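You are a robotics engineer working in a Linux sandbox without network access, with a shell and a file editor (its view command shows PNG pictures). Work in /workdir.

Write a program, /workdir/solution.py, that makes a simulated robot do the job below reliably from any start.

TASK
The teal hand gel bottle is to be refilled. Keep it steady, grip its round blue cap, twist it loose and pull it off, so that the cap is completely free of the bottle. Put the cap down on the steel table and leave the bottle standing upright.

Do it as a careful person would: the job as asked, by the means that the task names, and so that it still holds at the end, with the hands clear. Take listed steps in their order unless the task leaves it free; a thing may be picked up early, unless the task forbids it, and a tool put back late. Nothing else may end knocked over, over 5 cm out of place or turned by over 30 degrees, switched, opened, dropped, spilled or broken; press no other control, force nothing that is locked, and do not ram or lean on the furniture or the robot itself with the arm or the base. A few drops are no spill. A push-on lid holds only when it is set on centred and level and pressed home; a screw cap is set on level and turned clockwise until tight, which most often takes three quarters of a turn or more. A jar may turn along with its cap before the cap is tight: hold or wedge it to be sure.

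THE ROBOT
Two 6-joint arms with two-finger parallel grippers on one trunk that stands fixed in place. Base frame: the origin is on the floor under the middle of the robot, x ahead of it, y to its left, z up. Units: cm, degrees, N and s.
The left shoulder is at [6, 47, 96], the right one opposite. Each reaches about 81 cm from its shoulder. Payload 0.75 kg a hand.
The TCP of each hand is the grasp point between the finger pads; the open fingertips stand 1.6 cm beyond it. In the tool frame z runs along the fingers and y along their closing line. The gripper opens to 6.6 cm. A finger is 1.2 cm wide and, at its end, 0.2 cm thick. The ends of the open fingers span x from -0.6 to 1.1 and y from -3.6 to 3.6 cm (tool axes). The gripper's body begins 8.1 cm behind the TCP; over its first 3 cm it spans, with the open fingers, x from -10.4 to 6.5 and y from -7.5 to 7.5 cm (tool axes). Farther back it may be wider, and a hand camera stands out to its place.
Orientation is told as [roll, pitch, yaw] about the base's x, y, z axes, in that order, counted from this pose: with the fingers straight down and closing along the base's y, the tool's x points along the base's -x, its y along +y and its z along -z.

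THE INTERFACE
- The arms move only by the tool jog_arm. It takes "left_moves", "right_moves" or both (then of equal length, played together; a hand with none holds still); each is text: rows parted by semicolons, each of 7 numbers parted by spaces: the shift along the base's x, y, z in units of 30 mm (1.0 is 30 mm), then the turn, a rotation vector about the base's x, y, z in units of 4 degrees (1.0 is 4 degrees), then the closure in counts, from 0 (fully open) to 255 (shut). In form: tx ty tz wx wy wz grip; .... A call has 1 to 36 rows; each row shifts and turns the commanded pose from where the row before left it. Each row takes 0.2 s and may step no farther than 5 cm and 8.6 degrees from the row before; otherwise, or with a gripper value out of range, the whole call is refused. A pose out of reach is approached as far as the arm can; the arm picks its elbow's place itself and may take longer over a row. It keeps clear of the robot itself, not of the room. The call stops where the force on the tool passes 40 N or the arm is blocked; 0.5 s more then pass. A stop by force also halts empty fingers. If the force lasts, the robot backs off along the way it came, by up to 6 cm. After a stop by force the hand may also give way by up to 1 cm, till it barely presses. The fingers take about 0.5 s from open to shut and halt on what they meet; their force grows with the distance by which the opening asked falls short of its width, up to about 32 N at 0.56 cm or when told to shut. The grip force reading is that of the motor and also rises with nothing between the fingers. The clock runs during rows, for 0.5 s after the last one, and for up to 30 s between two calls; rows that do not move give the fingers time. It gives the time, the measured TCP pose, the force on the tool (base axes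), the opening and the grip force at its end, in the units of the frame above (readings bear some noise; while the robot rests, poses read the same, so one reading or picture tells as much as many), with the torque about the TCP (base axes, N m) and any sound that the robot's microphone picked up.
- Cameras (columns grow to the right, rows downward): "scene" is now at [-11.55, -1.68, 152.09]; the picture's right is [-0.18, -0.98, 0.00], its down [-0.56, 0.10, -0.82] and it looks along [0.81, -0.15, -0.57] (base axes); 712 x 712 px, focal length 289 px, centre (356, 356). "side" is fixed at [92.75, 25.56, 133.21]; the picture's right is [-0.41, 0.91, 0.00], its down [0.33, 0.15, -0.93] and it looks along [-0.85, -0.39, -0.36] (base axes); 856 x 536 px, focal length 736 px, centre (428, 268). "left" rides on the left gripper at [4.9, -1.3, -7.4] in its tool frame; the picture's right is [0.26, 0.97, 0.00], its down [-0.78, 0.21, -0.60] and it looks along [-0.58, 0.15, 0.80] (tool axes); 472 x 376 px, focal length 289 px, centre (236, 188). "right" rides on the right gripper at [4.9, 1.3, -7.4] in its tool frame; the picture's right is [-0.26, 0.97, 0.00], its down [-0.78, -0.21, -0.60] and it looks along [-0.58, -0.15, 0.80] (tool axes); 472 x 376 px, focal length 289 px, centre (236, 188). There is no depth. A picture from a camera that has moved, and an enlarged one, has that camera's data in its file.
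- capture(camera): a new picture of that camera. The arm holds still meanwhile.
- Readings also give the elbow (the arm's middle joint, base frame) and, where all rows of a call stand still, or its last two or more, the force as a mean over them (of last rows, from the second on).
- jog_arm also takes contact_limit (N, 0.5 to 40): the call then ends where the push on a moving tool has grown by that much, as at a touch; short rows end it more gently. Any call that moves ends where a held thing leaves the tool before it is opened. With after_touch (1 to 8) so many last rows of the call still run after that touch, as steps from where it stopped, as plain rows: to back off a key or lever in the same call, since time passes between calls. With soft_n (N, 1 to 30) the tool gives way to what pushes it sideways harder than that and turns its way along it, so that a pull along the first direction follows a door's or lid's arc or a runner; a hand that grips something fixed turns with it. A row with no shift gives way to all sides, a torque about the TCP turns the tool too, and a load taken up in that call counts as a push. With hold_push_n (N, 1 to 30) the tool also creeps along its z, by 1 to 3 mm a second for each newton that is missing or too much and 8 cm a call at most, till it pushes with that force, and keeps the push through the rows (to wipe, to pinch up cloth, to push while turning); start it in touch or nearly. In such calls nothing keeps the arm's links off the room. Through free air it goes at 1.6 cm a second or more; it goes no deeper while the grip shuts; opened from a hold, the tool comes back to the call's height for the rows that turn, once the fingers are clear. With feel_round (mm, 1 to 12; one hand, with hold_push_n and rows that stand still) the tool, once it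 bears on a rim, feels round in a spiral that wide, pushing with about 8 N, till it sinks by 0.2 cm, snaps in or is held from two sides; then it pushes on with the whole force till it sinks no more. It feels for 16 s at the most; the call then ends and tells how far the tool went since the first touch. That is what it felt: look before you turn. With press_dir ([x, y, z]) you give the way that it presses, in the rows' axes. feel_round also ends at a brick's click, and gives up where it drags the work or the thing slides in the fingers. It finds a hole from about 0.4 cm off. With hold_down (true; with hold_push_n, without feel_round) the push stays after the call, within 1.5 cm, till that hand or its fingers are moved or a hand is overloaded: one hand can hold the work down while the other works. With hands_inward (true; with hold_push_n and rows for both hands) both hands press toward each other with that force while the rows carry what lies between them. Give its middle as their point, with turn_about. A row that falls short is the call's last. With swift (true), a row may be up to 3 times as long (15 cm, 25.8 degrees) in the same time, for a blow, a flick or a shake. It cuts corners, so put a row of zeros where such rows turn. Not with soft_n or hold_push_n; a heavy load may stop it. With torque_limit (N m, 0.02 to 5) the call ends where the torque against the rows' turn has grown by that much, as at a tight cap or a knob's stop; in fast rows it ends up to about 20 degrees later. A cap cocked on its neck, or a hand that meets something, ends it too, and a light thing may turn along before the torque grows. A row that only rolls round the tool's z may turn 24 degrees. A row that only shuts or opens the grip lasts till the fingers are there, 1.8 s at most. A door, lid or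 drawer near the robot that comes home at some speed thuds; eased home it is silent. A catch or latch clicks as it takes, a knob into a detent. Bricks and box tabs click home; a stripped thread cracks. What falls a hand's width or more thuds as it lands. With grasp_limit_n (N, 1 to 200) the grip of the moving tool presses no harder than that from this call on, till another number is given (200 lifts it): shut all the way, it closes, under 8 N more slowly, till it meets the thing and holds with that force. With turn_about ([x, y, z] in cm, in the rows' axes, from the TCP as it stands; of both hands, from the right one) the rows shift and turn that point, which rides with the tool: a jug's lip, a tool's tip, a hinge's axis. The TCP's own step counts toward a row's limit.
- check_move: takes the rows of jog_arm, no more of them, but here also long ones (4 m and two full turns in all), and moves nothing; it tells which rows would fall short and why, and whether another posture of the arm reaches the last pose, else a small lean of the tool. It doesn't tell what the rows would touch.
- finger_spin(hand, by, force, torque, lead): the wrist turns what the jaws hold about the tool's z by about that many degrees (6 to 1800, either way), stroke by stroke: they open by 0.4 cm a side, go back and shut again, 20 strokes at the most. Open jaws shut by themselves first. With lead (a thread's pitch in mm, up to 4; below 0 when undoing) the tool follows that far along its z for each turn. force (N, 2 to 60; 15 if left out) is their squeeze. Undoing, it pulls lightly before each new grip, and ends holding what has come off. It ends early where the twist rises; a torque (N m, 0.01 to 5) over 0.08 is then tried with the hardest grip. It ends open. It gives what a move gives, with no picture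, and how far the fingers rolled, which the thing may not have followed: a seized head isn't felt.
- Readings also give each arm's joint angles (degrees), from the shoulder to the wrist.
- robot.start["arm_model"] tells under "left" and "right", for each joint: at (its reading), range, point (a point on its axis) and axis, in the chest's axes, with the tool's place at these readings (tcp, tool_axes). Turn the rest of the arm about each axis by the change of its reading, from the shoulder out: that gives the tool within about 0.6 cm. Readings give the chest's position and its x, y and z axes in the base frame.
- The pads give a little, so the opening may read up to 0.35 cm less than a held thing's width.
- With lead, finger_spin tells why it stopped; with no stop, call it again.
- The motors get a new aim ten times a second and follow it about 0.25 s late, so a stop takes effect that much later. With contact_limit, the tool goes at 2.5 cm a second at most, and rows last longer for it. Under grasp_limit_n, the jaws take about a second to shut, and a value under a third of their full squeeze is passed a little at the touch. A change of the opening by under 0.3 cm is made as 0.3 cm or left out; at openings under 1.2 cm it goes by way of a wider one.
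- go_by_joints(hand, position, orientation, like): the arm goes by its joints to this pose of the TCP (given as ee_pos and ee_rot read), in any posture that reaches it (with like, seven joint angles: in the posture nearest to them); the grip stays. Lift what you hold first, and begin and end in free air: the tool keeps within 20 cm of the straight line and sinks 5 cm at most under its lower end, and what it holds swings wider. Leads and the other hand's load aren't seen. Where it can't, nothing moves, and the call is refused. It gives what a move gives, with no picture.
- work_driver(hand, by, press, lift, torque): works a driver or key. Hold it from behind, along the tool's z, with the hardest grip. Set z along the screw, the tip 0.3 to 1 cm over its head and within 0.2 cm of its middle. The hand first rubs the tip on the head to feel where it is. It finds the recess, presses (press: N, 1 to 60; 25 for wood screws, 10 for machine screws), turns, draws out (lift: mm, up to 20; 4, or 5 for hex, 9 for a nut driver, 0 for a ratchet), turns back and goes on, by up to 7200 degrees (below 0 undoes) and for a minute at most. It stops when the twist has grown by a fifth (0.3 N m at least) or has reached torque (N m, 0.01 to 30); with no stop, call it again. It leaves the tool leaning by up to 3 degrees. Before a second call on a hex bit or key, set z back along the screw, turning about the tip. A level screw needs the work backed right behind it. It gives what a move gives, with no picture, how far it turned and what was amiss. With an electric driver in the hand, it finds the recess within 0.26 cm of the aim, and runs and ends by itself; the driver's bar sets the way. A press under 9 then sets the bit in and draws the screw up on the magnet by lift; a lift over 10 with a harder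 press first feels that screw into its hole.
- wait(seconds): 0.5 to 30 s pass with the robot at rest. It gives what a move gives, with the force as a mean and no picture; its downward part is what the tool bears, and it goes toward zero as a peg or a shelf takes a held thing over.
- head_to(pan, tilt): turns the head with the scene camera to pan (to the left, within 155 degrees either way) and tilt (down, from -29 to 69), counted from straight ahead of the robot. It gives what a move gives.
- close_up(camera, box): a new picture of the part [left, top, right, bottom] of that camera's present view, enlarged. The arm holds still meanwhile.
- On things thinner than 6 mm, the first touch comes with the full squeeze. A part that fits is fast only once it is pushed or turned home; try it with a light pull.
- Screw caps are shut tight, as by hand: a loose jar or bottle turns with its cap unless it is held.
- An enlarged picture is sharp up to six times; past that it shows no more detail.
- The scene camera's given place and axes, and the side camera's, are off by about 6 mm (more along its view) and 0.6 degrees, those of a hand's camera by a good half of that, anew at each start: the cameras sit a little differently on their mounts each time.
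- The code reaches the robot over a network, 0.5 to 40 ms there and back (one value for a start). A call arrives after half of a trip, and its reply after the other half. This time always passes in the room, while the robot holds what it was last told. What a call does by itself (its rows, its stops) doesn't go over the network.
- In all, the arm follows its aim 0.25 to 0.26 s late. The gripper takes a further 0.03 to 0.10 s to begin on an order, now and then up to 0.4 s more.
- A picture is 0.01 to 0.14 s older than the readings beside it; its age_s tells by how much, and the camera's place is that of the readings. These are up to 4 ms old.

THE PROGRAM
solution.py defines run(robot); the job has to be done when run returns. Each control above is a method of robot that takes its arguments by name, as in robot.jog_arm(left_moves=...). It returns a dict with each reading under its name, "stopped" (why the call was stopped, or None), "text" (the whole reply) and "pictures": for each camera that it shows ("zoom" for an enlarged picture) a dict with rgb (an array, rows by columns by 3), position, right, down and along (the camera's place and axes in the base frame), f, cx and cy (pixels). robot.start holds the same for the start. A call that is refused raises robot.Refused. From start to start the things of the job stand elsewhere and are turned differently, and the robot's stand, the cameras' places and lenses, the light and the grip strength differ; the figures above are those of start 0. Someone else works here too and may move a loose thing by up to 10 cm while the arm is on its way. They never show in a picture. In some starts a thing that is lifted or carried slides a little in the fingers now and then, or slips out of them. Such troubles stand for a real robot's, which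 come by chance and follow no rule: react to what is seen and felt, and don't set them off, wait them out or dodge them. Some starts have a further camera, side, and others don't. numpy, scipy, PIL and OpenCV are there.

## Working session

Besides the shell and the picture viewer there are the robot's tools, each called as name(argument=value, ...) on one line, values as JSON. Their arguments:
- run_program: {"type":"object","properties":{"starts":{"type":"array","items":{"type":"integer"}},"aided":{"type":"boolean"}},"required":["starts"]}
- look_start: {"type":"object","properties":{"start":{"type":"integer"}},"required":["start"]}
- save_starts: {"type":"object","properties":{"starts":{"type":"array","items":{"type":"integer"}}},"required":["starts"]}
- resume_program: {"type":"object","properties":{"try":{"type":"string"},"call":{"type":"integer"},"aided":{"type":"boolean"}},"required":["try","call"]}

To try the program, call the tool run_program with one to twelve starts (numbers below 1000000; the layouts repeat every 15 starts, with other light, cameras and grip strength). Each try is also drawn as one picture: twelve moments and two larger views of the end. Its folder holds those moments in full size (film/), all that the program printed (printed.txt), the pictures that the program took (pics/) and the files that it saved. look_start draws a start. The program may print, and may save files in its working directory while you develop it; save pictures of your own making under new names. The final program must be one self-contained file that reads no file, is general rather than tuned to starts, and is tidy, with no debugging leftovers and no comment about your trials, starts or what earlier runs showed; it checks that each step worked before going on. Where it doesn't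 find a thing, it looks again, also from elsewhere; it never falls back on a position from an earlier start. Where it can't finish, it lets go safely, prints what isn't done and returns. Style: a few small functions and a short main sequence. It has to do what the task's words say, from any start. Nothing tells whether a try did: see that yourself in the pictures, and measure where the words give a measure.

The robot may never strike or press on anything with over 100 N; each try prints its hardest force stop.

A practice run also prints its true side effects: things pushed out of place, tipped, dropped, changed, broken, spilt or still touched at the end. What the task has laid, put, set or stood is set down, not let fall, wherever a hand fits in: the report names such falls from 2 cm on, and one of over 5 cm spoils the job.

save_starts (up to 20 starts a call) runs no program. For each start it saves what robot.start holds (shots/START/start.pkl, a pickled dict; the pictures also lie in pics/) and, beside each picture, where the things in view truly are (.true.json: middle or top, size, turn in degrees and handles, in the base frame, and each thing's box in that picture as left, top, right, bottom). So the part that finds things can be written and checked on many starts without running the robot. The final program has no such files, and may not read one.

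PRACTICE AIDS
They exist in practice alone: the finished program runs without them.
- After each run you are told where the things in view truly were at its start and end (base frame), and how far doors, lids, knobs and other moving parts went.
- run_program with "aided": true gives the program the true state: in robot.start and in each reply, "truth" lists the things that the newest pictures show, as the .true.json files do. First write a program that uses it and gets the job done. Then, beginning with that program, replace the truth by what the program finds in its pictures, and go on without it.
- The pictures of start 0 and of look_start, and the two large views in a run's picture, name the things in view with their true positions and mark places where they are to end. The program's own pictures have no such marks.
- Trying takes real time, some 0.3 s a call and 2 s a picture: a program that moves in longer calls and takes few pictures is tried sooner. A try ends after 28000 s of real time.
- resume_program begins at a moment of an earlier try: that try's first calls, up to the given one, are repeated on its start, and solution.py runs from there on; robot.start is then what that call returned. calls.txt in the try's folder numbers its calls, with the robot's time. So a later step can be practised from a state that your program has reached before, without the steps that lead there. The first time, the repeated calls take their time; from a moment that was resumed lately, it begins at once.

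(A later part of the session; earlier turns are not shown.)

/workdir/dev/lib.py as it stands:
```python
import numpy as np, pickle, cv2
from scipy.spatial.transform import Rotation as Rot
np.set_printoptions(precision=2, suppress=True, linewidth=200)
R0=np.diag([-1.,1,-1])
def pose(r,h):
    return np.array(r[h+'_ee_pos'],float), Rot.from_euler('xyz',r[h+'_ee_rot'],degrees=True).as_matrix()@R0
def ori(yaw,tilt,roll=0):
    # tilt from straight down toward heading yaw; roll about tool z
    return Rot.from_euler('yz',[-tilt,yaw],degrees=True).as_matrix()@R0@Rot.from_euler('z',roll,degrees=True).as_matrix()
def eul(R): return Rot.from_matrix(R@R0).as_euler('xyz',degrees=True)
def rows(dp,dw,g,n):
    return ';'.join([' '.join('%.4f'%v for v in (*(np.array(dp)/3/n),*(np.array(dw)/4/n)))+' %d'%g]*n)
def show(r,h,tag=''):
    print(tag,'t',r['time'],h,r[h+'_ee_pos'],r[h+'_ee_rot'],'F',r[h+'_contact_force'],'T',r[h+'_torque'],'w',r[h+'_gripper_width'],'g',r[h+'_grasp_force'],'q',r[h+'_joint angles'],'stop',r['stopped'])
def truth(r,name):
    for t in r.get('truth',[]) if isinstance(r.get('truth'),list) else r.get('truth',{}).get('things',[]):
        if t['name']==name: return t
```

View /tmp/a.png

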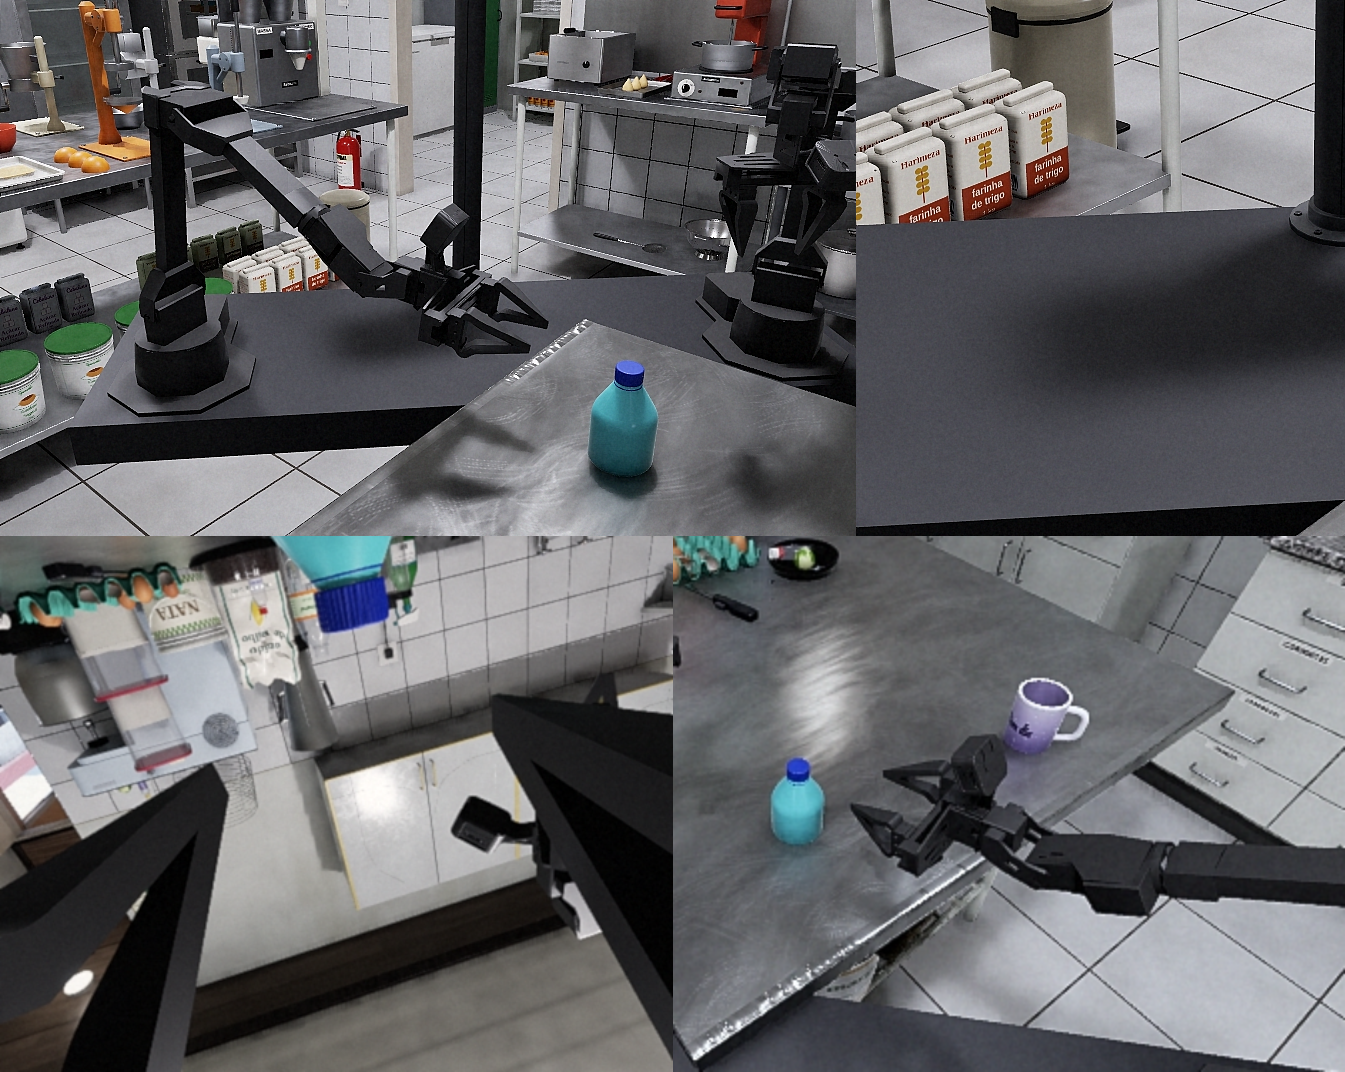

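```bash
cd /workdir; cat > dev/vis0.py <<'E'
import numpy as np, cv2, pickle, json
from scipy import ndimage
from scipy.optimize import least_squares
np.set_printoptions(precision=2, suppress=True, linewidth=200)
def project(pic,P):
    d=np.asarray(P,float)-pic['position']
    z=d@pic['along']
    return np.stack([pic['cx']+pic['f']*(d@pic['right'])/z,pic['cy']+pic['f']*(d@pic['down'])/z],-1)
def load(i,c):
    s=pickle.load(open(f'shots/{i}/start.pkl','rb')); t=json.load(open(f'shots/{i}/pics/000_{c}.true.json'))
    b=[th for th in t['things'] if th['name']=='hand gel bottle']
    return s['pictures'][c], (b[0] if b else None)
E
python3 - <<'E'
import sys; sys.path.insert(0,'/workdir/dev')
from vis0 import *
# colour statistics
for c in ('scene','side','left','right'):
  for i in range(15):
    pic,b=load(i,c)
    if b is None or 'box' not in b: continue
    x,y,_=b['centre']; out=[]
    for z in (93,98,101,101.9):
        u,v=project(pic,[x,y,z]).round().astype(int)
        h,w=pic['rgb'].shape[:2]
        if 1<=u<w-1 and 1<=v<h-1:
            m=pic['rgb'][v-1:v+2,u-1:u+2].reshape(-1,3).mean(0); out.append(str(m.astype(int)))
    print(c,i,*out)
E
```

```text
scene 0 [111 211 217] [111 211 218] [ 48  68 190] [ 62  84 217]
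scene 1 [ 76 163 167] [ 93 177 180] [ 28  42 140] [ 42  62 177]
scene 2 [126 207 199] [148 221 213] [ 56  76 188] [ 67  90 207]
scene 3 [ 92 187 201] [100 193 209] [ 41  64 189] [ 39  64 199]
scene 4 [ 87 181 186] [ 81 174 181] [ 40  59 170] [ 46  66 185]
scene 5 [ 64 146 159] [ 80 164 176] [ 32  45 152] [ 36  55 180]
scene 6 [ 84 185 196] [ 81 181 195] [ 54  64 118] [ 56  68 147]
scene 7 [ 95 190 202] [116 210 222] [ 52  77 212] [ 63  90 225]
scene 8 [ 93 189 197] [118 210 216] [ 50  70 198] [ 63  83 219]
scene 9 [ 43 116 131] [ 70 170 188] [ 41  64 188] [ 53  75 188]
scene 10 [ 77 168 172] [119 208 212] [ 20  38 137] [ 39  62 194]
scene 11 [ 91 206 219] [111 225 240] [ 47  70 219] [ 51  73 221]
scene 12 [ 74 167 180] [100 191 204] [ 33  54 170] [ 46  74 205]
scene 13 [ 69 154 154] [ 86 177 177] [ 29  44 141] [ 45  63 181]
scene 14 [ 80 172 184] [115 206 215] [ 39  88 150] [ 34  52 160]
side 0 [37 80 85] [ 69 143 151] [40 45 87] [ 97 116 215]
side 1 [ 47 109 118] [ 57 131 141] [ 13  23 102] [117 135 234]
side 2 [45 95 93] [ 64 133 135] [15 21 71] [137 149 231]
side 3 [36 87 96] [ 51 118 132] [ 37  45 121] [ 95 117 221]
side 4 [48 88 90] [ 67 125 127] [15 19 70] [126 132 205]
side 5 [ 29  88 109] [ 42 123 154] [  7  18 104] [  5  17 107]
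side 6 [30 80 90] [ 61 141 155] [ 7 16 82] [ 36  53 155]
side 7 [70 93 98] [110 177 186] [ 78  78 108] [205 206 243]
side 8 [33 67 70] [ 60 126 137] [12 17 75] [ 93 107 207]
side 9 [ 45 106 119] [ 56 135 150] [ 13  23 102] [124 143 239]
side 10 [35 80 83] [ 44 105 108] [ 5 12 63] [ 85 103 201]
side 11 [ 32  92 106] [ 42 121 137] [ 6 17 83] [ 63  97 233]
side 12 [25 64 72] [ 71 162 181] [ 7 13 66] [ 43  65 187]
side 13 [34 83 84] [ 66 153 158] [ 16  25 102] [ 43  58 150]
side 14 [40 89 98] [ 76 160 168] [13 22 90] [14 22 92]
left 1 [17 17 18] [11 10 11] [16 15 16] [16 15 16]
left 2 [42 37 34] [35 31 28] [31 26 24] [32 29 26]
left 3 [ 67 149 160]
left 4 [ 81 173 179]
left 6 [22 24 25] [19 20 23] [25 26 28] [24 26 28]
left 7 [35 50 52] [38 54 56] [41 38 43] [38 36 42]
left 8 [ 79 164 169] [106 188 192] [ 15  31 134] [ 54  75 193]
left 9 [118 215 218] [121 123 119] [126 121 116] [124 119 114]
left 11 [ 66 150 156] [102 191 194] [101 152 170] [ 55  62 111]
left 12 [43 45 50] [49 52 58]
right 0 [ 78 169 177] [ 99 196 202] [ 40  43 103] [ 93 101 197]
right 1 [ 84 189 200] [ 96 190 204] [ 45  72 203] [ 46  72 203]
right 2 [40 39 36] [13 12 12] [15 14 13] [17 16 15]
right 4 [ 90 192 197] [104 215 219] [51 49 48] [49 48 46]
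right 5 [20 21 25] [21 22 26] [19 21 25] [19 20 25]
right 8 [ 82 174 184] [136 204 211] [ 64  81 197] [ 72  88 205]
right 10 [ 68 140 140] [43 96 95] [12 14 30] [10 12 27]
right 11 [20 20 18] [19 19 18] [18 19 18] [19 19 17]
right 12 [ 84 176 186] [ 14  31 136] [126 127 134] [112 112 109]
right 13 [21 20 18]
right 14 [ 70 155 168] [106 210 222] [ 97 200 213] [ 64 137 175]
```

```bash
cd /workdir; python3 - <<'E'
import sys; sys.path.insert(0,'/workdir/dev')
from vis0 import *
# profile from side views: fit ring model to teal / blue mask outlines
def rings(prof,c):
    a=np.linspace(0,2*np.pi,180,endpoint=False)
    return np.concatenate([np.stack([c[0]+r*np.cos(a),c[1]+r*np.sin(a),np.full_like(a,c[2]+z)],1) for r,z in prof])
def sd(pic,prof,c,pts):
    h=cv2.convexHull(project(pic,rings(prof,c)).astype(np.float32))[:,0].astype(float)
    e=np.roll(h,-1,0)-h; n=np.stack([e[:,1],-e[:,0]],1); n/=np.linalg.norm(n,axis=1)[:,None]+1e-9
    if ((h.mean(0)-h)*n).sum()>0: n=-n
    return (pts@n.T-(h*n).sum(1)).max(1)
data=[]
for i in (1,3,5,6,9,10,11,12,14):
    pic,b=load(i,'side'); im=cv2.resize(pic['rgb'],None,fx=3,fy=3,interpolation=cv2.INTER_CUBIC).astype(float)
    R,G,B=im.transpose(2,0,1)
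    x,y,_=b['centre']; out=[]
    for m,z in ((np.minimum(G,B)-R>0.3*np.maximum(G,B),95),((B-np.maximum(R,G)>0.3*B)&(G-R<0.25*B),101.1)):
        l,n=ndimage.label(ndimage.binary_opening(m,iterations=3)); u,v=(project(pic,[x,y,z])*3).astype(int)
        k=(l==l[v,u]).astype(np.uint8); cn=max(cv2.findContours(k,0,1)[0],key=len)[:,0][::4]
        cn=cn[cn[:,1]<im.shape[0]-4]; out.append((cn+.5)/3)
    top=project(pic,[x,y,99.0])[1]
    data.append((pic,np.array([x,y,90.]),out[0][out[0][:,1]>top],out[1]))
def res(p):
    body=[(p[0],0),(p[1],p[2]),(p[1],p[3]),(p[4],p[5]),(1.5,p[6])]; cap=[(p[7],p[8]),(p[7],11.9)]
    o=[]
    for k,(pic,c,a,b) in enumerate(data):
        d=p[9+3*k:12+3*k]; o+= [sd(pic,body,c+d,a),sd(pic,cap,c+d,b),d*.5]
    return np.concatenate(o+[[(p[1]-3.55)*100]])
f=least_squares(res,[3.2,3.55,.4,6,3.3,6.8,9.8,1.5,10.3]+[0]*3*len(data),loss='soft_l1',f_scale=.5,diff_step=None,jac=lambda p:np.stack([(res(p+e*.01)-res(p-e*.01))/.02 for e in np.eye(len(p))],1),max_nfev=25)
print(f.x[:9]); print(f.x[9:].reshape(-1,3)); print(np.median(abs(f.fun)))
E
```

```text
[ 3.4   3.4   0.53  6.02  3.47  6.43  9.59  1.49 10.48]
[[ 0.09  0.02  0.29]
 [ 0.8   0.4  -0.12]
 [ 0.13 -0.57  0.85]
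 [ 0.12 -0.38  0.48]
 [-0.49  0.51  0.18]
 [ 0.34  0.2   0.55]
 [ 0.29 -0.26  0.62]
 [-0.37 -0.21  0.53]
 [ 0.03  0.87  0.31]]
0.4807974628853344
```

```bash
cd /workdir; cat >> dev/lib.py <<'E'
class Arm:
    def __init__(s,robot,h): s.robot,s.h,s.g,s.r=robot,h,0,robot.start
    def jog(s,dp,dw=(0,0,0),step=2.0,**kw):
        n=int(max(1,np.ceil(np.linalg.norm(dp)/step),np.ceil(np.linalg.norm(dw)/7)))
        s.r=s.robot.jog_arm(**{s.h+'_moves':rows(dp,dw,s.g,n)},**kw); return s.r
    def to(s,p,R,it=1,tol=0.15,**kw):
        for i in range(it):
            q,Q=pose(s.r,s.h); dp=np.array(p)-q; dw=Rot.from_matrix(R@Q.T).as_rotvec(degrees=True)
            if i and np.linalg.norm(dp)<tol and np.linalg.norm(dw)<1: break
            s.jog(dp,dw,**kw)
        return s.r
    def joints(s,p,R,**kw):
        s.r=s.robot.go_by_joints(hand=s.h,position=[float(v) for v in p],orientation=[float(v) for v in eul(R)],**kw); return s.r
    def grip(s,g,**kw):
        s.g=g; return s.jog([0,0,0],**kw)
def zoom(robot,c,P,half):
    pic=robot.capture(camera=c)['pictures'][c]; d=np.array(P)-pic['position']; z=d@pic['along']
    u,v=pic['cx']+pic['f']*(d@pic['right'])/z,pic['cy']+pic['f']*(d@pic['down'])/z; k=half*pic['f']/z
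    H,W=pic['rgb'].shape[:2]
    return robot.close_up(camera=c,box=[int(max(0,u-k)),int(max(0,v-k)),int(min(W,u+k)),int(min(H,v+k))])
def tr(r):
    return [(t['name'],t['centre'],t['yaw'],t['tilt']) for t in r['truth'] if t['name'] in('lid','hand gel bottle')]
E
cat > dev/e2.py <<'E'
def run(robot):
    H,T=Arm(robot,'right'),Arm(robot,'left')
    b=np.array(truth(robot.start,'hand gel bottle')['centre']); b[2]=90
    zoom(robot,'side',b+[0,0,6],7.5)
    az=np.degrees(np.arctan2(b[1]+47,b[0]-6)); R=ori(az,87); a=np.array([np.cos(np.radians(az)),np.sin(np.radians(az)),0])
    H.joints(b-a*12+[0,0,13],R); show(H.r,'right','gbj')
    H.to(b-a*10+[0,0,10],R,2); robot.close_up(camera='right',box=[100,0,400,240])
    H.to(b-a*0.3+[0,0,10],R,2); show(H.r,'right','over'); robot.capture(camera='right')
    H.to(b-a*0.3+[0,0,8.4],R,3); show(H.r,'right','down'); robot.capture(camera='right'); zoom(robot,'side',b+[0,0,8],12)
    H.grip(255); show(H.r,'right','shut'); H.grip(255); show(H.r,'right','shut'); robot.capture(camera='right'); r=zoom(robot,'side',b+[0,0,8],12); print(tr(r))
    az2=np.degrees(np.arctan2(b[1]-47,b[0]-6))
    for yaw in (az2,az2+45,az2+90,az2-45,az2-90):
        q,Q=pose(T.r,'left'); R2=ori(yaw,0)
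        print(yaw,robot.check_move(left_moves=rows(b+[0,0,17]-q,Rot.from_matrix(R2@Q.T).as_rotvec(degrees=True),0,1)+';'+rows([0,0,-5],[0,0,0],0,5))['text'])
    R2=ori(az-0,0)
    T.to(b+[0,0,22],R2,2); show(T.r,'left','above'); robot.capture(camera='left')
    T.to(b+[0,0,16],R2,2); show(T.r,'left','above'); robot.capture(camera='left')
    T.to(b+[0,0,12.1],R2,3); show(T.r,'left','at'); print(T.r['text'][:300]); robot.capture(camera='left'); zoom(robot,'side',b+[0,0,12],14)
    for k in range(3):
        r=robot.finger_spin(hand='left',by=-360,force=30,torque=1.0,lead=-3); T.r=r
        print(r['text']); r=zoom(robot,'side',b+[0,0,12],14); print(tr(r))
        if r['left_gripper_width']<3.1 if 'left_gripper_width' in r else T.r['left_gripper_width']<3.1: break
E
cat dev/lib.py dev/e2.py > solution.py
```

```text
(no output)
```

run_program(starts=[3], aided=true)

```text
start 3: the program ran to its end; ended at 45 s after 39 calls; force stops 0; side effects: teal bottle is still touched; teal bottle/cap is still touched; picture: runs/003_start3/film.png
truly, at the start (base frame, cm): hand gel bottle middle [39.8, 9.0, 95.8], turned -107.0 degrees; lid middle [39.8, 9.0, 101.1], turned -107.0 degrees; water bottle cap middle [47.4, 42.0, 90.7], turned -45.0 degrees
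truly, at the end (base frame, cm): hand gel bottle middle [40.2, 8.8, 95.8], turned -107.0 degrees; lid middle [40.2, 8.8, 101.2], turned -64.0 degrees; water bottle cap middle [47.4, 42.0, 90.7], turned -45.0 degrees; purple mug middle [64.4, -27.4, 94.6], turned -107.0 degrees; oven mitt middle [53.2, 0.6, 56.8], turned -33.0 degrees
 0.8] stop None
down t 9.3 right [39.44, 8.9, 98.56] [-3.9, -87.3, 62.9] F [0.4, 5.8, 8.6] T [0.1, 0.3, -0.04] w 6.61 g 0.1 q [59.1, 33.3, 0.0, 94.3, 0.2, -34.8, -0.4] stop None
shut t 10.8 right [39.53, 8.86, 98.67] [-6.3, -87.6, 65.2] F [-1.1, 1.6, 9.3] T [-0.32, 0.24, 0.11] w 6.0 g 26.6 q [59.1, 33.3, 0.0, 94.4, 0.3, -35.2, -0.5] stop None
shut t 11.6 right [39.53, 8.86, 98.67] [-6.4, -87.6, 65.3] F [-0.2, -0.3, 8.8] T [-0.3, 0.23, 0.09] w 6.0 g 27.4 q [59.1, 33.3, 0.0, 94.4, 0.3, -35.3, -0.6] stop None
[('hand gel bottle', [40.1, 8.8, 95.8], -107.0, 0), ('lid', [40.1, 8.8, 101.1], -107.0, 0)]
-48.347748783130626 every row is in reach
-3.3477487831306263 every row is in reach
41.652251216869374 every row is in reach
-93.34774878313063 every row is in reach
-138.3477487831306 every row is in reach
above t 15.1 left [38.93, 11.07, 111.9] [0.0, -0.7, 52.3] F [-6.0, 7.8, -3.3] T [-0.36, -0.18, -0.08] w 6.61 g 0.2 q [47.8, 40.8, 0.0, 14.5, -0.7, 124.8, 99.6] stop None
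above t 17.2 left [39.69, 8.83, 105.53] [0.6, 0.1, 58.7] F [3.9, -3.4, -4.4] T [0.02, -0.09, -0.02] w 6.61 g 0.1 q [48.5, 35.7, 0.0, 37.6, 0.3, 107.2, 107.3] stop None
at t 19.7 left [39.73, 9.1, 102.99] [-1.1, 0.3, 59.1] F [-13.4, 14.1, -9.9] T [-0.27, -0.23, 0.0] w 6.61 g 0.0 q [48.3, 31.3, 0.0, 50.2, 0.0, 97.3, 107.3] stop None
time: 19.7
left_ee_pos: [39.73, 9.1, 102.99]
left_ee_rot: [-1.1, 0.3, 59.1]
left_contact_force: [-13.4, 14.1, -9.9]
left_torque: [-0.27, -0.23, 0.0]
left_gripper_width: 6.61
left_grasp_force: 0.0
left_joint angles: [48.3, 31.3, 0.0, 50.2, 0.0, 97.3, 107.3]
left_elbow: [19.72, 31.59, 118.5]
right_ee_
time: 45.1
left_ee_pos: [39.79, 9.11, 103.39]
left_ee_rot: [0.2, 1.1, 127.0]
left_contact_force: [-5.0, 1.8, 0.8]
left_torque: [-0.14, -0.25, -0.02]
left_gripper_width: 2.81
left_grasp_force: 28.2
left_joint angles: [48.1, 31.6, 0.0, 49.0, 0.3, 98.3, 175.2]
left_elbow: [19.9, 31.49, 118.38]
right_ee_pos: [39.59, 8.84, 98.78]
right_ee_rot: [-2.3, -88.0, 61.0]
right_contact_force: [-3.2, -0.5, 7.8]
right_torque: [0.1, 0.15, 0.0]
right_gripper_width: 5.89
right_grasp_force: 23.8
right_joint angles: [59.1, 33.3, 0.0, 94.4, 0.5, -35.6, -0.5]
right_elbow: [17.0, -28.61, 117.79]
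chest position: [-0.02, -0.01, 95.98]
chest axes: [[1.0, 0.0, 0.0002], [0.0, 1.0, 0.0], [-0.0002, 0.0, 1.0]]
head pan, tilt: [9.1, 50.3]
fingers rolled: -43.0
strokes: 4
stopped: the arm has no room for the strokes
[('hand gel bottle', [40.2, 8.8, 95.8], -107.0, 0), ('lid', [40.2, 8.8, 101.2], -64.0, 0)]
```

```bash
cd /workdir/runs/003_start3; ls pics/*.png | xargs -n1 basename | tr '\n' ' '; cat > /workdir/dev/mont.py <<'E'
import sys, cv2, numpy as np
# usage: mont.py cols height files...
cols,H=int(sys.argv[1]),int(sys.argv[2]); ims=[]
for f in sys.argv[3:]:
    im=cv2.imread(f); im=cv2.resize(im,(int(im.shape[1]*H/im.shape[0]),H),interpolation=cv2.INTER_AREA)
    cv2.putText(im,'/'.join(f.split('/')[-3:]).replace('pics/','')[-26:-4],(3,14),0,.45,(0,255,255),1); ims.append(im)
rows=[np.hstack(ims[k:k+cols]) for k in range(0,len(ims),cols)]
W=max(r.shape[1] for r in rows)
cv2.imwrite('/tmp/a.png',np.vstack([cv2.copyMakeBorder(r,0,0,0,W-r.shape[1],0) for r in rows]))
E
python3 /workdir/dev/mont.py 3 440 $(ls pics/*.png | grep -v -e 000_ -e side)
```

```text
000_left.png 000_right.png 000_scene.png 000_side.png 001_side.png 002_zoom.png 007_zoom.png 009_right.png 013_right.png 014_side.png 015_zoom.png 019_right.png 020_side.png 021_zoom.png 029_left.png 033_left.png 037_left.png 038_side.png 039_zoom.png 042_side.png 043_zoom.png 
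```

View /tmp/a.png

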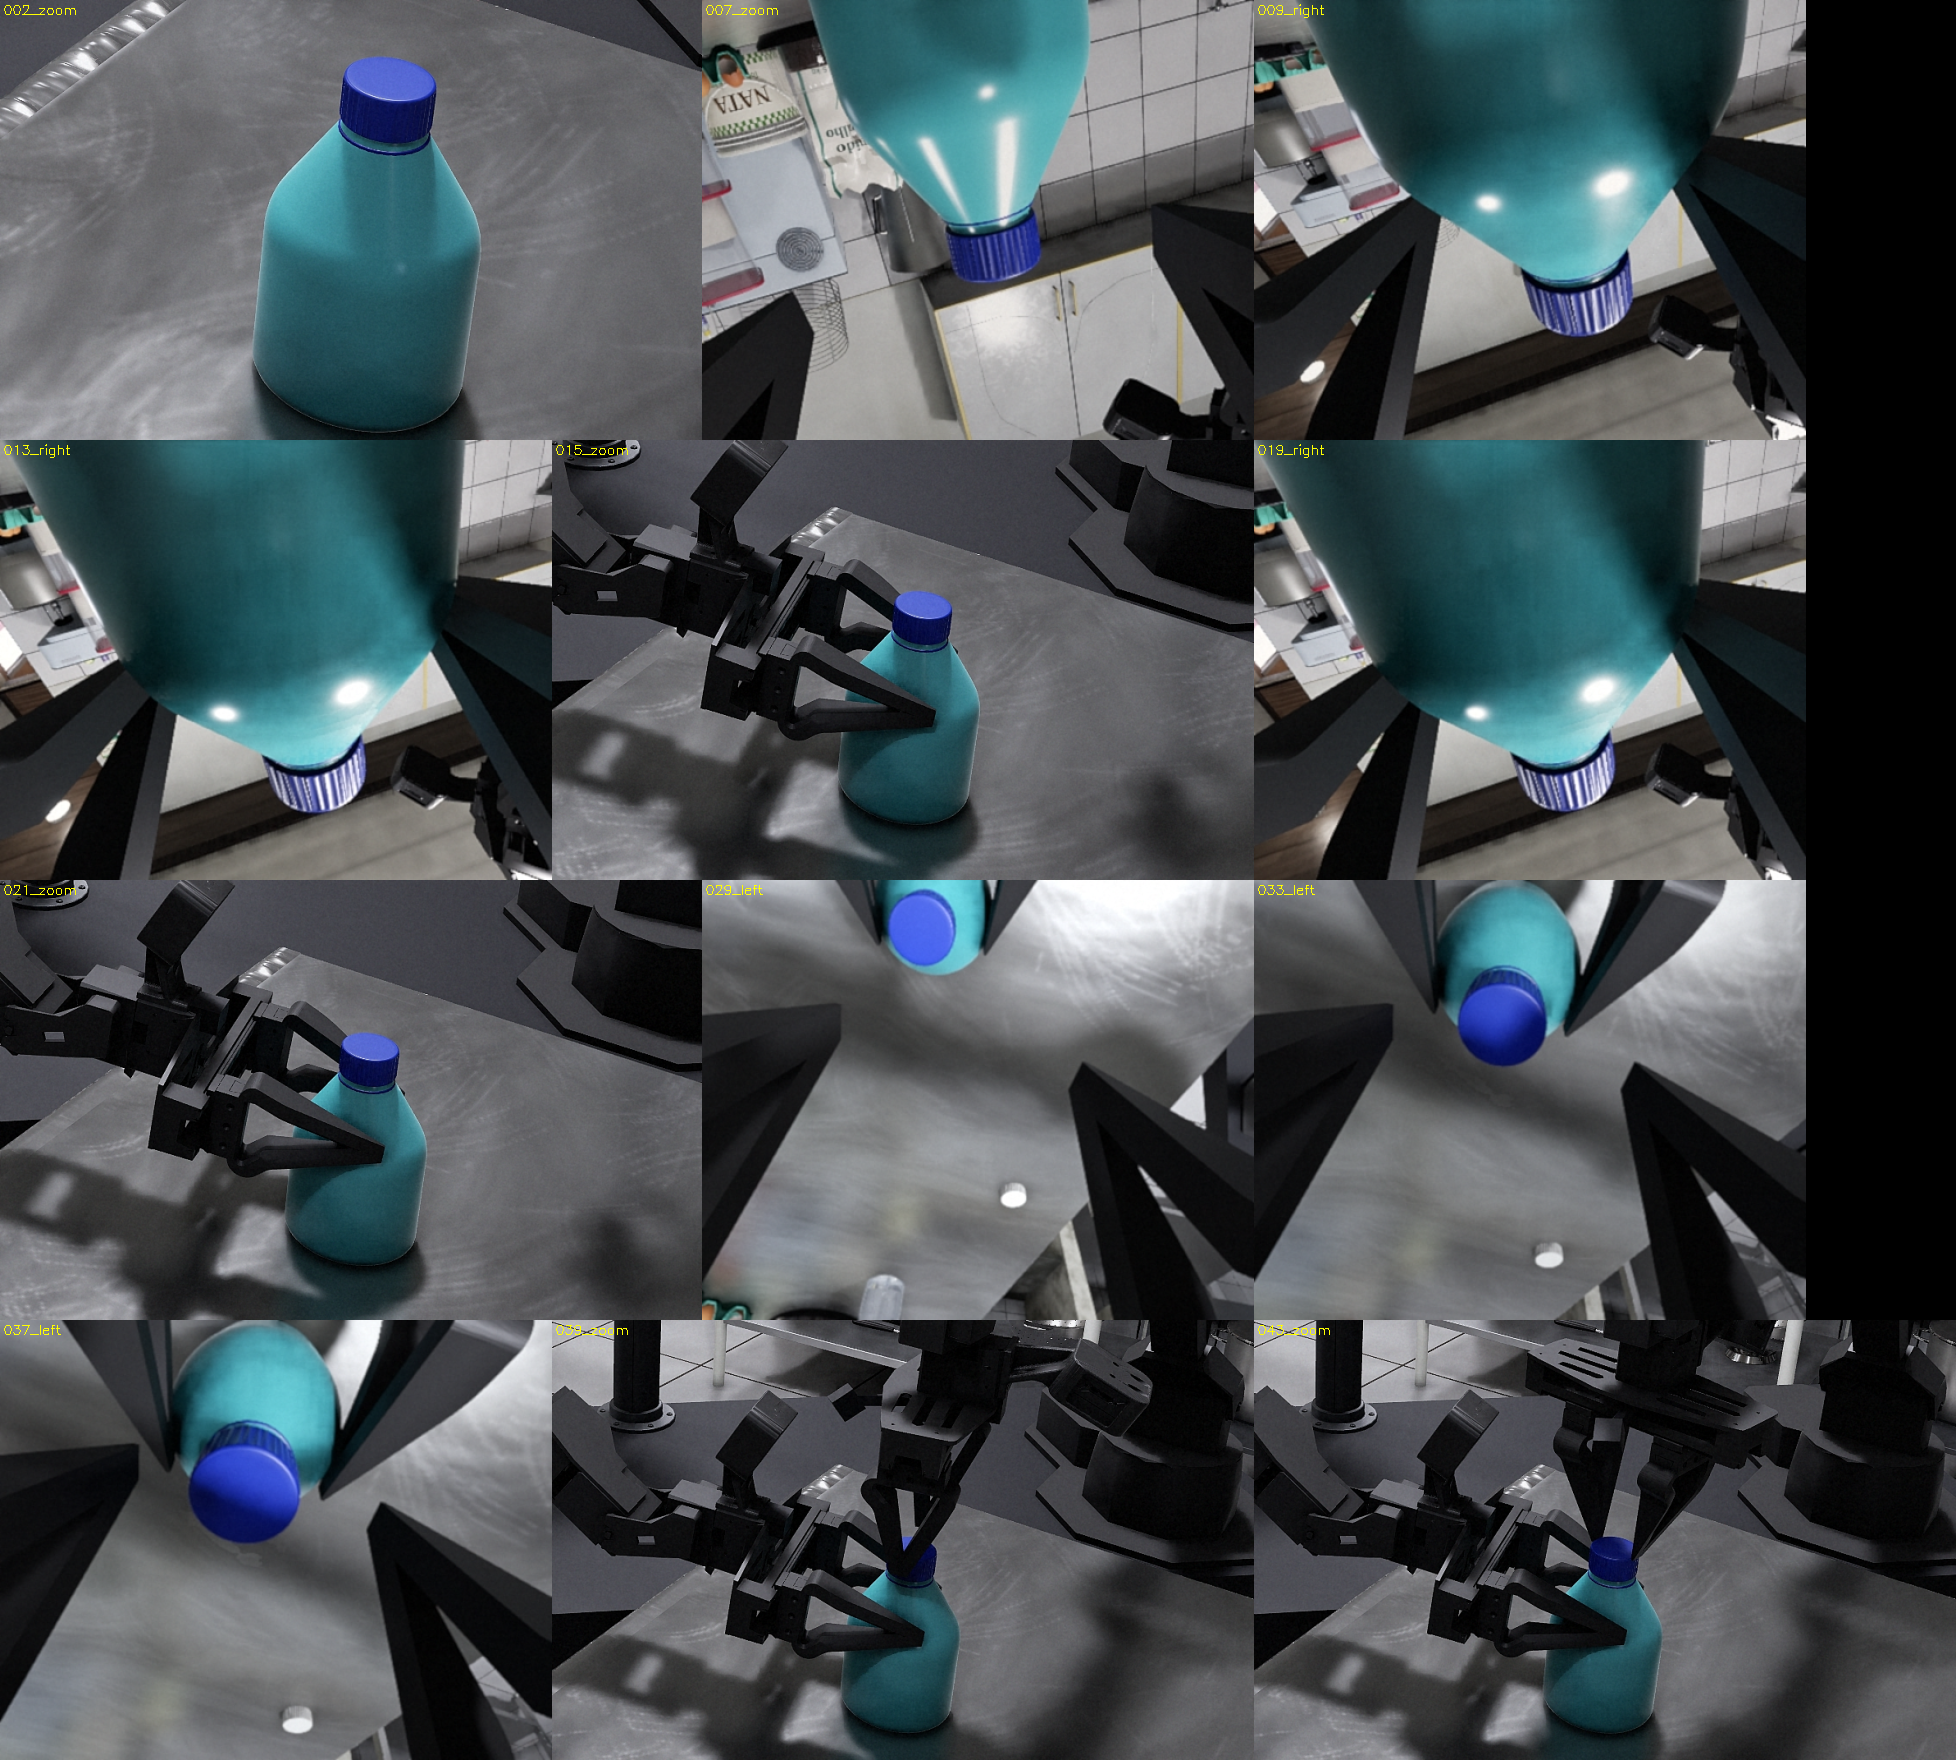

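```bash
cd /workdir; cat runs/003_start3/calls.txt | tr '\n' ';'; cat > dev/e3.py <<'E'
def run(robot):
    H,T=Arm(robot,'right'),Arm(robot,'left'); H.g=255
    b=np.array([40.1,8.8,90])
    az2=np.degrees(np.arctan2(b[1]-47,b[0]-6))
    R2=ori(az2,0)
    T.to(b+[0,0,17],R2,2); show(T.r,'left','above'); robot.capture(camera='left')
    T.to(b+[0,0,12.1],R2,3); show(T.r,'left','at'); robot.capture(camera='left'); zoom(robot,'side',b+[0,0,12],14)
    for k in range(6):
        r=robot.finger_spin(hand='left',by=-180,force=30,torque=1.0,lead=-3); T.r=r
        show(r,'left'); show(r,'right'); print(r['text'].split('head pan')[1]); print(tr(r))
        if 'come' in r['text'] or 'off' in r['text']: break
    zoom(robot,'side',b+[0,0,12],14)
    T.g=255; r=T.jog([0,0,3],step=.5); show(r,'left'); print(tr(r)); robot.capture(camera='left');robot.capture(camera='right')
    zoom(robot,'side',b+[0,0,12],14)
E
cat dev/lib.py dev/e3.py > solution.py
```

```text
1 0.1 s capture;2 0.1 s close_up;3 3.8 s go_by_joints;4 4.7 s jog_arm;5 5.4 s jog_arm;6 5.5 s close_up;7 7.0 s jog_arm;8 7.0 s capture;9 7.8 s jog_arm;10 8.5 s jog_arm;11 9.3 s jog_arm;12 9.3 s capture;13 9.3 s capture;14 9.4 s close_up;15 10.8 s jog_arm;16 11.6 s jog_arm;17 11.6 s capture;18 11.7 s capture;19 11.7 s close_up;20 11.7 s check_move;21 11.8 s check_move;22 11.8 s check_move;23 11.8 s check_move;24 11.9 s check_move;25 14.4 s jog_arm;26 15.1 s jog_arm;27 15.2 s capture;28 16.5 s jog_arm;29 17.2 s jog_arm;30 17.3 s capture;31 18.2 s jog_arm;32 19.0 s jog_arm;33 19.7 s jog_arm;34 19.7 s capture;35 19.8 s capture;36 19.8 s close_up;37 45.1 s finger_spin;38 45.1 s capture;39 45.2 s close_up;
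```

resume_program(try="003_start3", call=19, aided=true)

```text
start 3: the program ran to its end; ended at 202 s after 22 calls; force stops 1, the hardest at 40 N; side effects: teal bottle is still touched; teal bottle/cap is still touched; picture: runs/004_start3/film.png
truly, at the start (base frame, cm): hand gel bottle middle [39.8, 9.0, 95.8], turned -107.0 degrees; lid middle [39.8, 9.0, 101.1], turned -107.0 degrees; water bottle cap middle [47.4, 42.0, 90.7], turned -45.0 degrees
truly, at the end (base frame, cm): hand gel bottle middle [40.2, 8.8, 96.9], turned -107.0 degrees; lid middle [40.2, 9.0, 102.4], turned 50.0 degrees; water bottle cap middle [47.4, 42.0, 90.7], turned -45.0 degrees; purple mug middle [64.4, -27.4, 94.6], turned -107.0 degrees
.6 right [39.49, 8.95, 99.66] [53.1, -88.9, 5.5] F [0.3, 0.4, 0.9] T [0.15, 0.1, 0.0] w 5.08 g 24.7 q [59.3, 32.9, 0.0, 94.2, 1.0, -36.4, 0.0] stop the arm has no room for the strokes
, tilt: [9.1, 50.3]
fingers rolled: -3.0
strokes: 3
stopped: the arm has no room for the strokes
[('hand gel bottle', [40.0, 8.9, 95.9], -107.0, 1), ('lid', [40.0, 9.0, 101.4], 43.0, 1)]
 t 143.8 left [39.91, 8.91, 102.25] [2.2, 0.4, 127.5] F [2.6, -4.3, 3.6] T [0.08, 0.21, -0.04] w 2.84 g 28.5 q [47.5, 32.7, 0.0, 49.2, 2.3, 97.8, 175.2] stop the arm has no room for the strokes
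 t 143.8 right [39.51, 8.94, 99.7] [50.7, -89.1, 7.9] F [-0.1, 0.2, 1.6] T [0.1, 0.01, 0.02] w 5.02 g 22.7 q [59.2, 32.8, 0.0, 94.2, 1.0, -36.4, -0.1] stop the arm has no room for the strokes
, tilt: [9.1, 50.3]
fingers rolled: -3.0
strokes: 3
stopped: the arm has no room for the strokes
[('hand gel bottle', [40.1, 8.8, 95.9], -107.0, 2), ('lid', [39.9, 9.0, 101.4], 48.0, 2)]
 t 166.5 left [40.03, 9.01, 102.31] [2.7, 0.3, 127.8] F [5.4, -9.3, 5.5] T [0.3, 0.18, 0.0] w 2.81 g 27.6 q [47.1, 32.8, 0.0, 49.0, 2.7, 98.1, 175.3] stop the arm has no room for the strokes
 t 166.5 right [39.52, 8.94, 99.85] [44.3, -89.2, 14.4] F [1.4, 2.7, 2.1] T [0.23, -0.02, 0.01] w 4.84 g 23.6 q [59.3, 32.7, 0.0, 94.1, 1.0, -36.2, -0.3] stop the arm has no room for the strokes
, tilt: [9.1, 50.3]
fingers rolled: -3.0
strokes: 3
stopped: the arm has no room for the strokes
[('hand gel bottle', [40.1, 8.8, 95.9], -107.0, 3), ('lid', [40.0, 9.1, 101.4], 46.0, 3)]
 t 199.8 left [40.01, 9.02, 102.26] [2.4, 0.6, 118.5] F [4.7, -6.3, 5.6] T [0.12, 0.27, -0.1] w 2.87 g 28.4 q [47.2, 32.8, 0.0, 49.2, 2.5, 98.0, 166.0] stop the arm has no room for the strokes
 t 199.8 right [39.57, 8.89, 99.87] [49.1, -89.1, 9.5] F [-0.3, -0.2, 0.9] T [0.1, 0.06, 0.04] w 4.84 g 23.3 q [59.2, 32.7, 0.0, 94.1, 1.0, -36.1, -0.2] stop the arm has no room for the strokes
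, tilt: [9.1, 50.3]
fingers rolled: -3.0
strokes: 3
stopped: the arm has no room for the strokes
[('hand gel bottle', [40.1, 8.8, 95.9], -107.0, 2), ('lid', [40.1, 9.0, 101.4], 49.0, 2)]
 t 201.5 left [40.09, 9.01, 103.3] [2.4, -0.7, 118.6] F [7.6, -7.6, 5.9] T [0.17, 0.29, -0.03] w 2.87 g 28.3 q [47.3, 35.1, 0.0, 43.1, 2.2, 103.0, 166.3] stop stopped in row 6 (left hand): the force on the tool passed its limit at 40 N (the readings are from after the stop); the commanded pose is now the measured one
[('hand gel bottle', [40.2, 8.8, 96.9], -107.0, 2), ('lid', [40.2, 9.0, 102.5], 50.0, 2)]
```

```bash
cd /workdir/runs/004_start3; head -22 printed.txt | cut -c1-260; python3 /workdir/dev/mont.py 3 300 $(ls pics/*.png | grep -v -e 000_ -e side | tail -6)
```

```text
above t 15.4 left [40.09, 8.76, 107.0] [0.2, -0.2, -48.7] F [-18.6, 21.7, -13.3] T [-0.27, -0.16, -0.02] w 6.61 g 0.1 q [48.3, 38.5, 0.0, 29.5, -0.2, 111.8, -0.4] stop None
at t 18.1 left [40.07, 8.73, 102.01] [0.0, 0.0, -48.3] F [12.4, -14.3, 1.6] T [-0.15, -0.22, 0.02] w 6.61 g 0.2 q [48.3, 33.6, 0.0, 48.3, 0.0, 98.2, 0.0] stop None
 t 69.5 left [40.14, 8.87, 100.93] [0.3, 0.0, 127.1] F [-10.1, 11.0, -8.1] T [-0.22, -0.33, -0.04] w 6.58 g 0.1 q [48.0, 33.0, 0.0, 51.2, 0.3, 95.8, 175.1] stop the force on the tool changed by as much as was asked; the commanded pose is now the measured one
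 t 69.5 right [39.54, 8.89, 99.33] [23.2, -88.7, 35.7] F [1.7, 1.6, 1.1] T [-0.38, 0.19, 0.04] w 5.34 g 25.5 q [59.1, 33.0, 0.0, 94.3, 0.4, -36.1, 0.1] stop the force on the tool changed by as much as was asked; the commanded pose is now the measured one
, tilt: [9.1, 50.3]
stopped: the force on the tool changed by as much as was asked; the commanded pose is now the measured one
fingers rolled: -151.0
strokes: 3
[('hand gel bottle', [40.1, 8.8, 95.8], -107.0, 1), ('lid', [40.0, 8.8, 101.3], 42.0, 1)]
 t 92.7 left [40.12, 8.81, 101.47] [1.1, 0.4, 127.2] F [-1.2, -2.1, 2.6] T [0.37, -0.12, -0.05] w 2.9 g 28.1 q [47.8, 32.9, 0.0, 50.4, 1.1, 96.3, 175.1] stop the arm has no room for the strokes
 t 92.7 right [39.67, 8.81, 99.54] [48.0, -88.9, 10.4] F [0.1, 0.4, 1.7] T [0.11, 0.01, 0.1] w 5.22 g 28.3 q [59.1, 32.9, 0.0, 94.2, 1.0, -36.4, 0.0] stop the arm has no room for the strokes
, tilt: [9.1, 50.3]
fingers rolled: -3.0
strokes: 3
stopped: the arm has no room for the strokes
[('hand gel bottle', [40.2, 8.7, 95.9], -107.0, 1), ('lid', [40.2, 8.9, 101.4], 42.0, 1)]
 t 118.6 left [39.97, 8.86, 102.06] [1.3, 0.7, 118.2] F [-7.7, 8.0, -0.7] T [0.06, 0.12, -0.09] w 2.81 g 27.9 q [47.8, 32.7, 0.0, 49.7, 1.4, 97.3, 166.0] stop the arm has no room for the strokes
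 t 118.6 right [39.49, 8.95, 99.66] [53.1, -88.9, 5.5] F [0.3, 0.4, 0.9] T [0.15, 0.1, 0.0] w 5.08 g 24.7 q [59.3, 32.9, 0.0, 94.2, 1.0, -36.4, 0.0] stop the arm has no room for the strokes
, tilt: [9.1, 50.3]
fingers rolled: -3.0
strokes: 3
stopped: the arm has no room for the strokes
```

View /tmp/a.png

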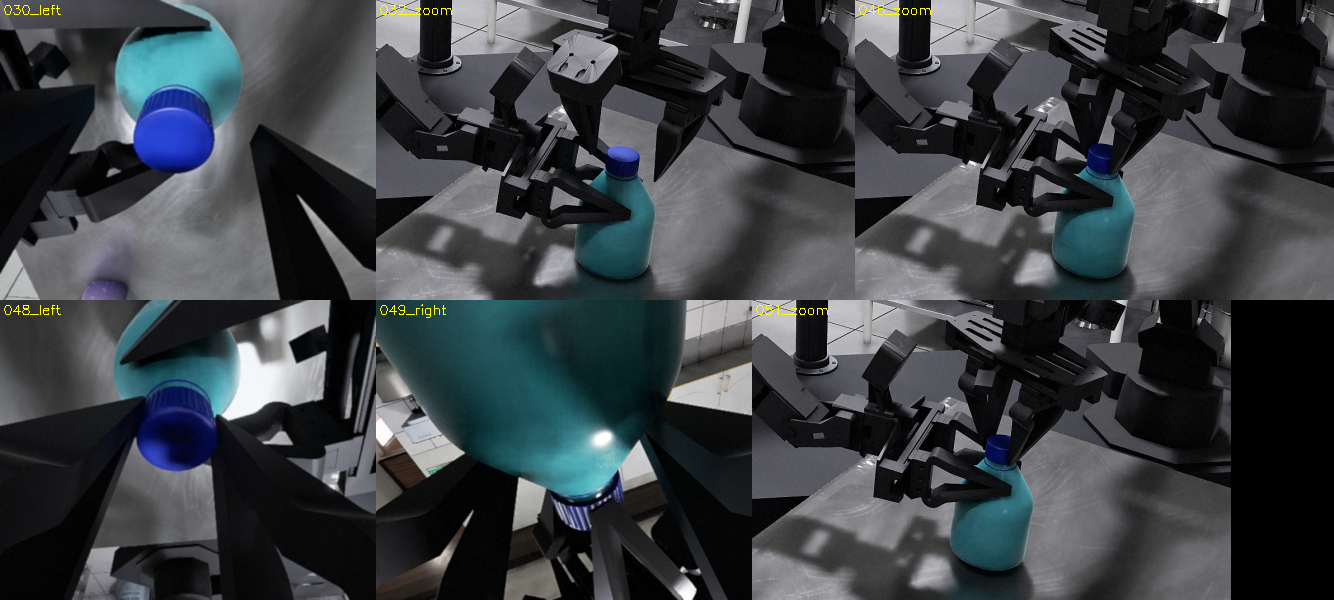

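```bash
cd /workdir; cat > dev/e4.py <<'E'
def run(robot):
    H,T=Arm(robot,'right'),Arm(robot,'left'); H.g=255
    b=np.array([40.1,8.8,90])
    az2=np.degrees(np.arctan2(b[1]-47,b[0]-6))
    R2=ori(az2-10,0)
    H.jog([0,0,-.6]); show(H.r,'right','preload')
    T.to(b+[0,0,17],R2,2)
    T.to(b+[0,0,12.2],R2,3); show(T.r,'left','at')
    for s in (-1,1): print(robot.check_move(left_moves=rows([0,0,0],[0,0,s*160],0,20))['text'])
    for k in range(5):
        T.grip(255); show(T.r,'left','shut')
        for j in range(4):
            r=T.jog([0,0,.04],[0,0,42]); show(r,'left'); print('     H',r['right_ee_pos'],r['right_contact_force'],r['right_gripper_width'],tr(r), r['text'].split('head pan')[1][22:].replace('\n',' '))
        r=T.jog([0,0,.8],step=.2); show(r,'left','pull'); print('     H',r['right_ee_pos'],r['right_contact_force'],r['right_gripper_width'],tr(r))
        t=tr(r)
        if t[1][1][2]-t[0][1][2]>6.5: break
        r=T.jog([0,0,-.8],step=.2)
        T.grip(60); r=T.jog([0,0,0],[0,0,-168]); show(r,'left','back'); print(tr(r))
    zoom(robot,'side',b+[0,0,12],14)
    T.g=255; r=T.jog([0,0,3],step=.5); show(r,'left'); print(tr(r)); robot.capture(camera='left');robot.capture(camera='right')
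    zoom(robot,'side',b+[0,0,12],14)
E
cat dev/lib.py dev/e4.py > solution.py
```

```text
(no output)
```

resume_program(try="003_start3", call=19, aided=true)

```text
start 3: the program ran to its end; ended at 48 s after 29 calls; force stops 1, the hardest at 40 N; side effects: teal bottle is still touched; teal bottle/cap is still touched; picture: runs/005_start3/film.png
truly, at the start (base frame, cm): hand gel bottle middle [39.8, 9.0, 95.8], turned -107.0 degrees; lid middle [39.8, 9.0, 101.1], turned -107.0 degrees; water bottle cap middle [47.4, 42.0, 90.7], turned -45.0 degrees
truly, at the end (base frame, cm): hand gel bottle middle [40.2, 9.1, 96.1], turned -107.0 degrees; lid middle [39.6, 8.3, 106.9], turned -160.0 degrees; water bottle cap middle [47.4, 42.0, 90.7], turned -45.0 degrees; purple mug middle [64.4, -27.4, 94.6], turned -107.0 degrees
.16, 9.15, 99.56] [-1.0, 0.2, 1.5] 5.71 [('hand gel bottle', [39.8, 9.2, 96.3], -107.0, 4), ('lid', [40.0, 8.8, 101.8], 30.0, 4)]
back t 36.4 left [39.78, 8.53, 101.28] [-0.8, 0.4, -88.4] F [10.6, -12.1, 0.6] T [-0.11, -0.06, 0.03] w 5.05 g 0.1 q [48.6, 34.0, 0.0, 48.8, 0.3, 98.0, -39.8] stop None
[('hand gel bottle', [39.9, 9.0, 95.8], -107.0, 0), ('lid', [39.9, 9.0, 101.3], 29.0, 0)]
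shut t 37.3 left [39.81, 8.55, 101.33] [-0.7, 0.4, -88.7] F [4.0, -3.9, 0.1] T [-0.1, -0.3, -0.11] w 2.96 g 27.4 q [48.6, 34.0, 0.0, 48.7, 0.2, 98.0, -40.2] stop None
 t 39.2 left [39.86, 8.67, 101.69] [1.1, 0.8, -47.1] F [-16.4, 17.7, -20.7] T [-0.38, -0.36, -0.08] w 2.84 g 28.2 q [49.0, 33.9, 0.0, 48.3, -1.1, 98.7, 1.6] stop None
     H [39.08, 9.18, 99.66] [-1.2, 2.4, 4.4] 5.1 [('hand gel bottle', [39.7, 9.2, 96.0], -107.0, 1), ('lid', [39.6, 9.2, 101.5], 74.0, 1)] ops so far: 1, the hardest at 40 N
 t 40.9 left [39.92, 8.92, 102.06] [2.6, -0.3, -4.8] F [-19.7, 24.3, -21.7] T [-0.5, -0.31, -0.08] w 2.81 g 28.5 q [49.1, 34.5, 0.0, 46.5, -2.1, 100.6, 44.0] stop None
     H [39.09, 9.2, 100.0] [-1.5, 0.5, 5.2] 5.1 [('hand gel bottle', [39.7, 9.3, 96.3], -107.0, 3), ('lid', [39.5, 9.1, 101.9], 116.0, 3)] ops so far: 1, the hardest at 40 N
 t 42.7 left [40.04, 8.92, 102.19] [3.2, -2.0, 37.1] F [-19.8, 25.6, -22.0] T [-0.47, -0.48, -0.14] w 2.84 g 28.3 q [49.0, 36.6, 0.0, 42.7, -2.2, 103.8, 85.7] stop None
     H [39.33, 9.03, 100.13] [-0.3, 0.1, 4.3] 5.1 [('hand gel bottle', [40.0, 9.2, 96.3], -107.0, 6), ('lid', [39.7, 8.8, 102.0], 158.0, 6)] ops so far: 1, the hardest at 40 N
 t 44.4 left [39.71, 8.65, 103.37] [1.7, -2.2, 79.1] F [2.4, -3.5, 6.8] T [0.36, 0.18, 0.01] w 2.84 g 27.8 q [48.9, 36.9, 0.0, 39.8, -0.6, 106.0, 127.8] stop None
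     H [39.44, 9.0, 100.04] [0.6, -1.2, 3.9] 4.96 [('hand gel bottle', [40.2, 9.1, 96.1], -107.0, 7), ('lid', [39.6, 8.2, 103.1], -160.0, 6)] ops so far: 1, the hardest at 40 N
pull t 45.7 left [39.66, 8.68, 104.18] [1.7, -2.1, 79.2] F [-19.4, 21.7, -12.1] T [-0.23, -0.26, -0.03] w 2.84 g 28.2 q [48.9, 37.6, 0.0, 37.0, -0.6, 108.1, 128.0] stop None
     H [39.44, 9.0, 100.04] [-0.1, -0.6, 3.7] 4.93 [('hand gel bottle', [40.2, 9.1, 96.1], -107.0, 7), ('lid', [39.6, 8.3, 103.9], -160.0, 6)]
 t 47.6 left [39.59, 8.73, 107.16] [1.7, -2.1, 79.3] F [-13.5, 14.1, -8.0] T [-0.2, -0.27, 0.01] w 2.84 g 28.5 q [48.9, 43.9, 0.0, 19.1, -0.6, 119.6, 127.9] stop None
[('hand gel bottle', [40.2, 9.1, 96.1], -107.0, 7), ('lid', [39.6, 8.4, 106.9], -160.0, 6)]
```

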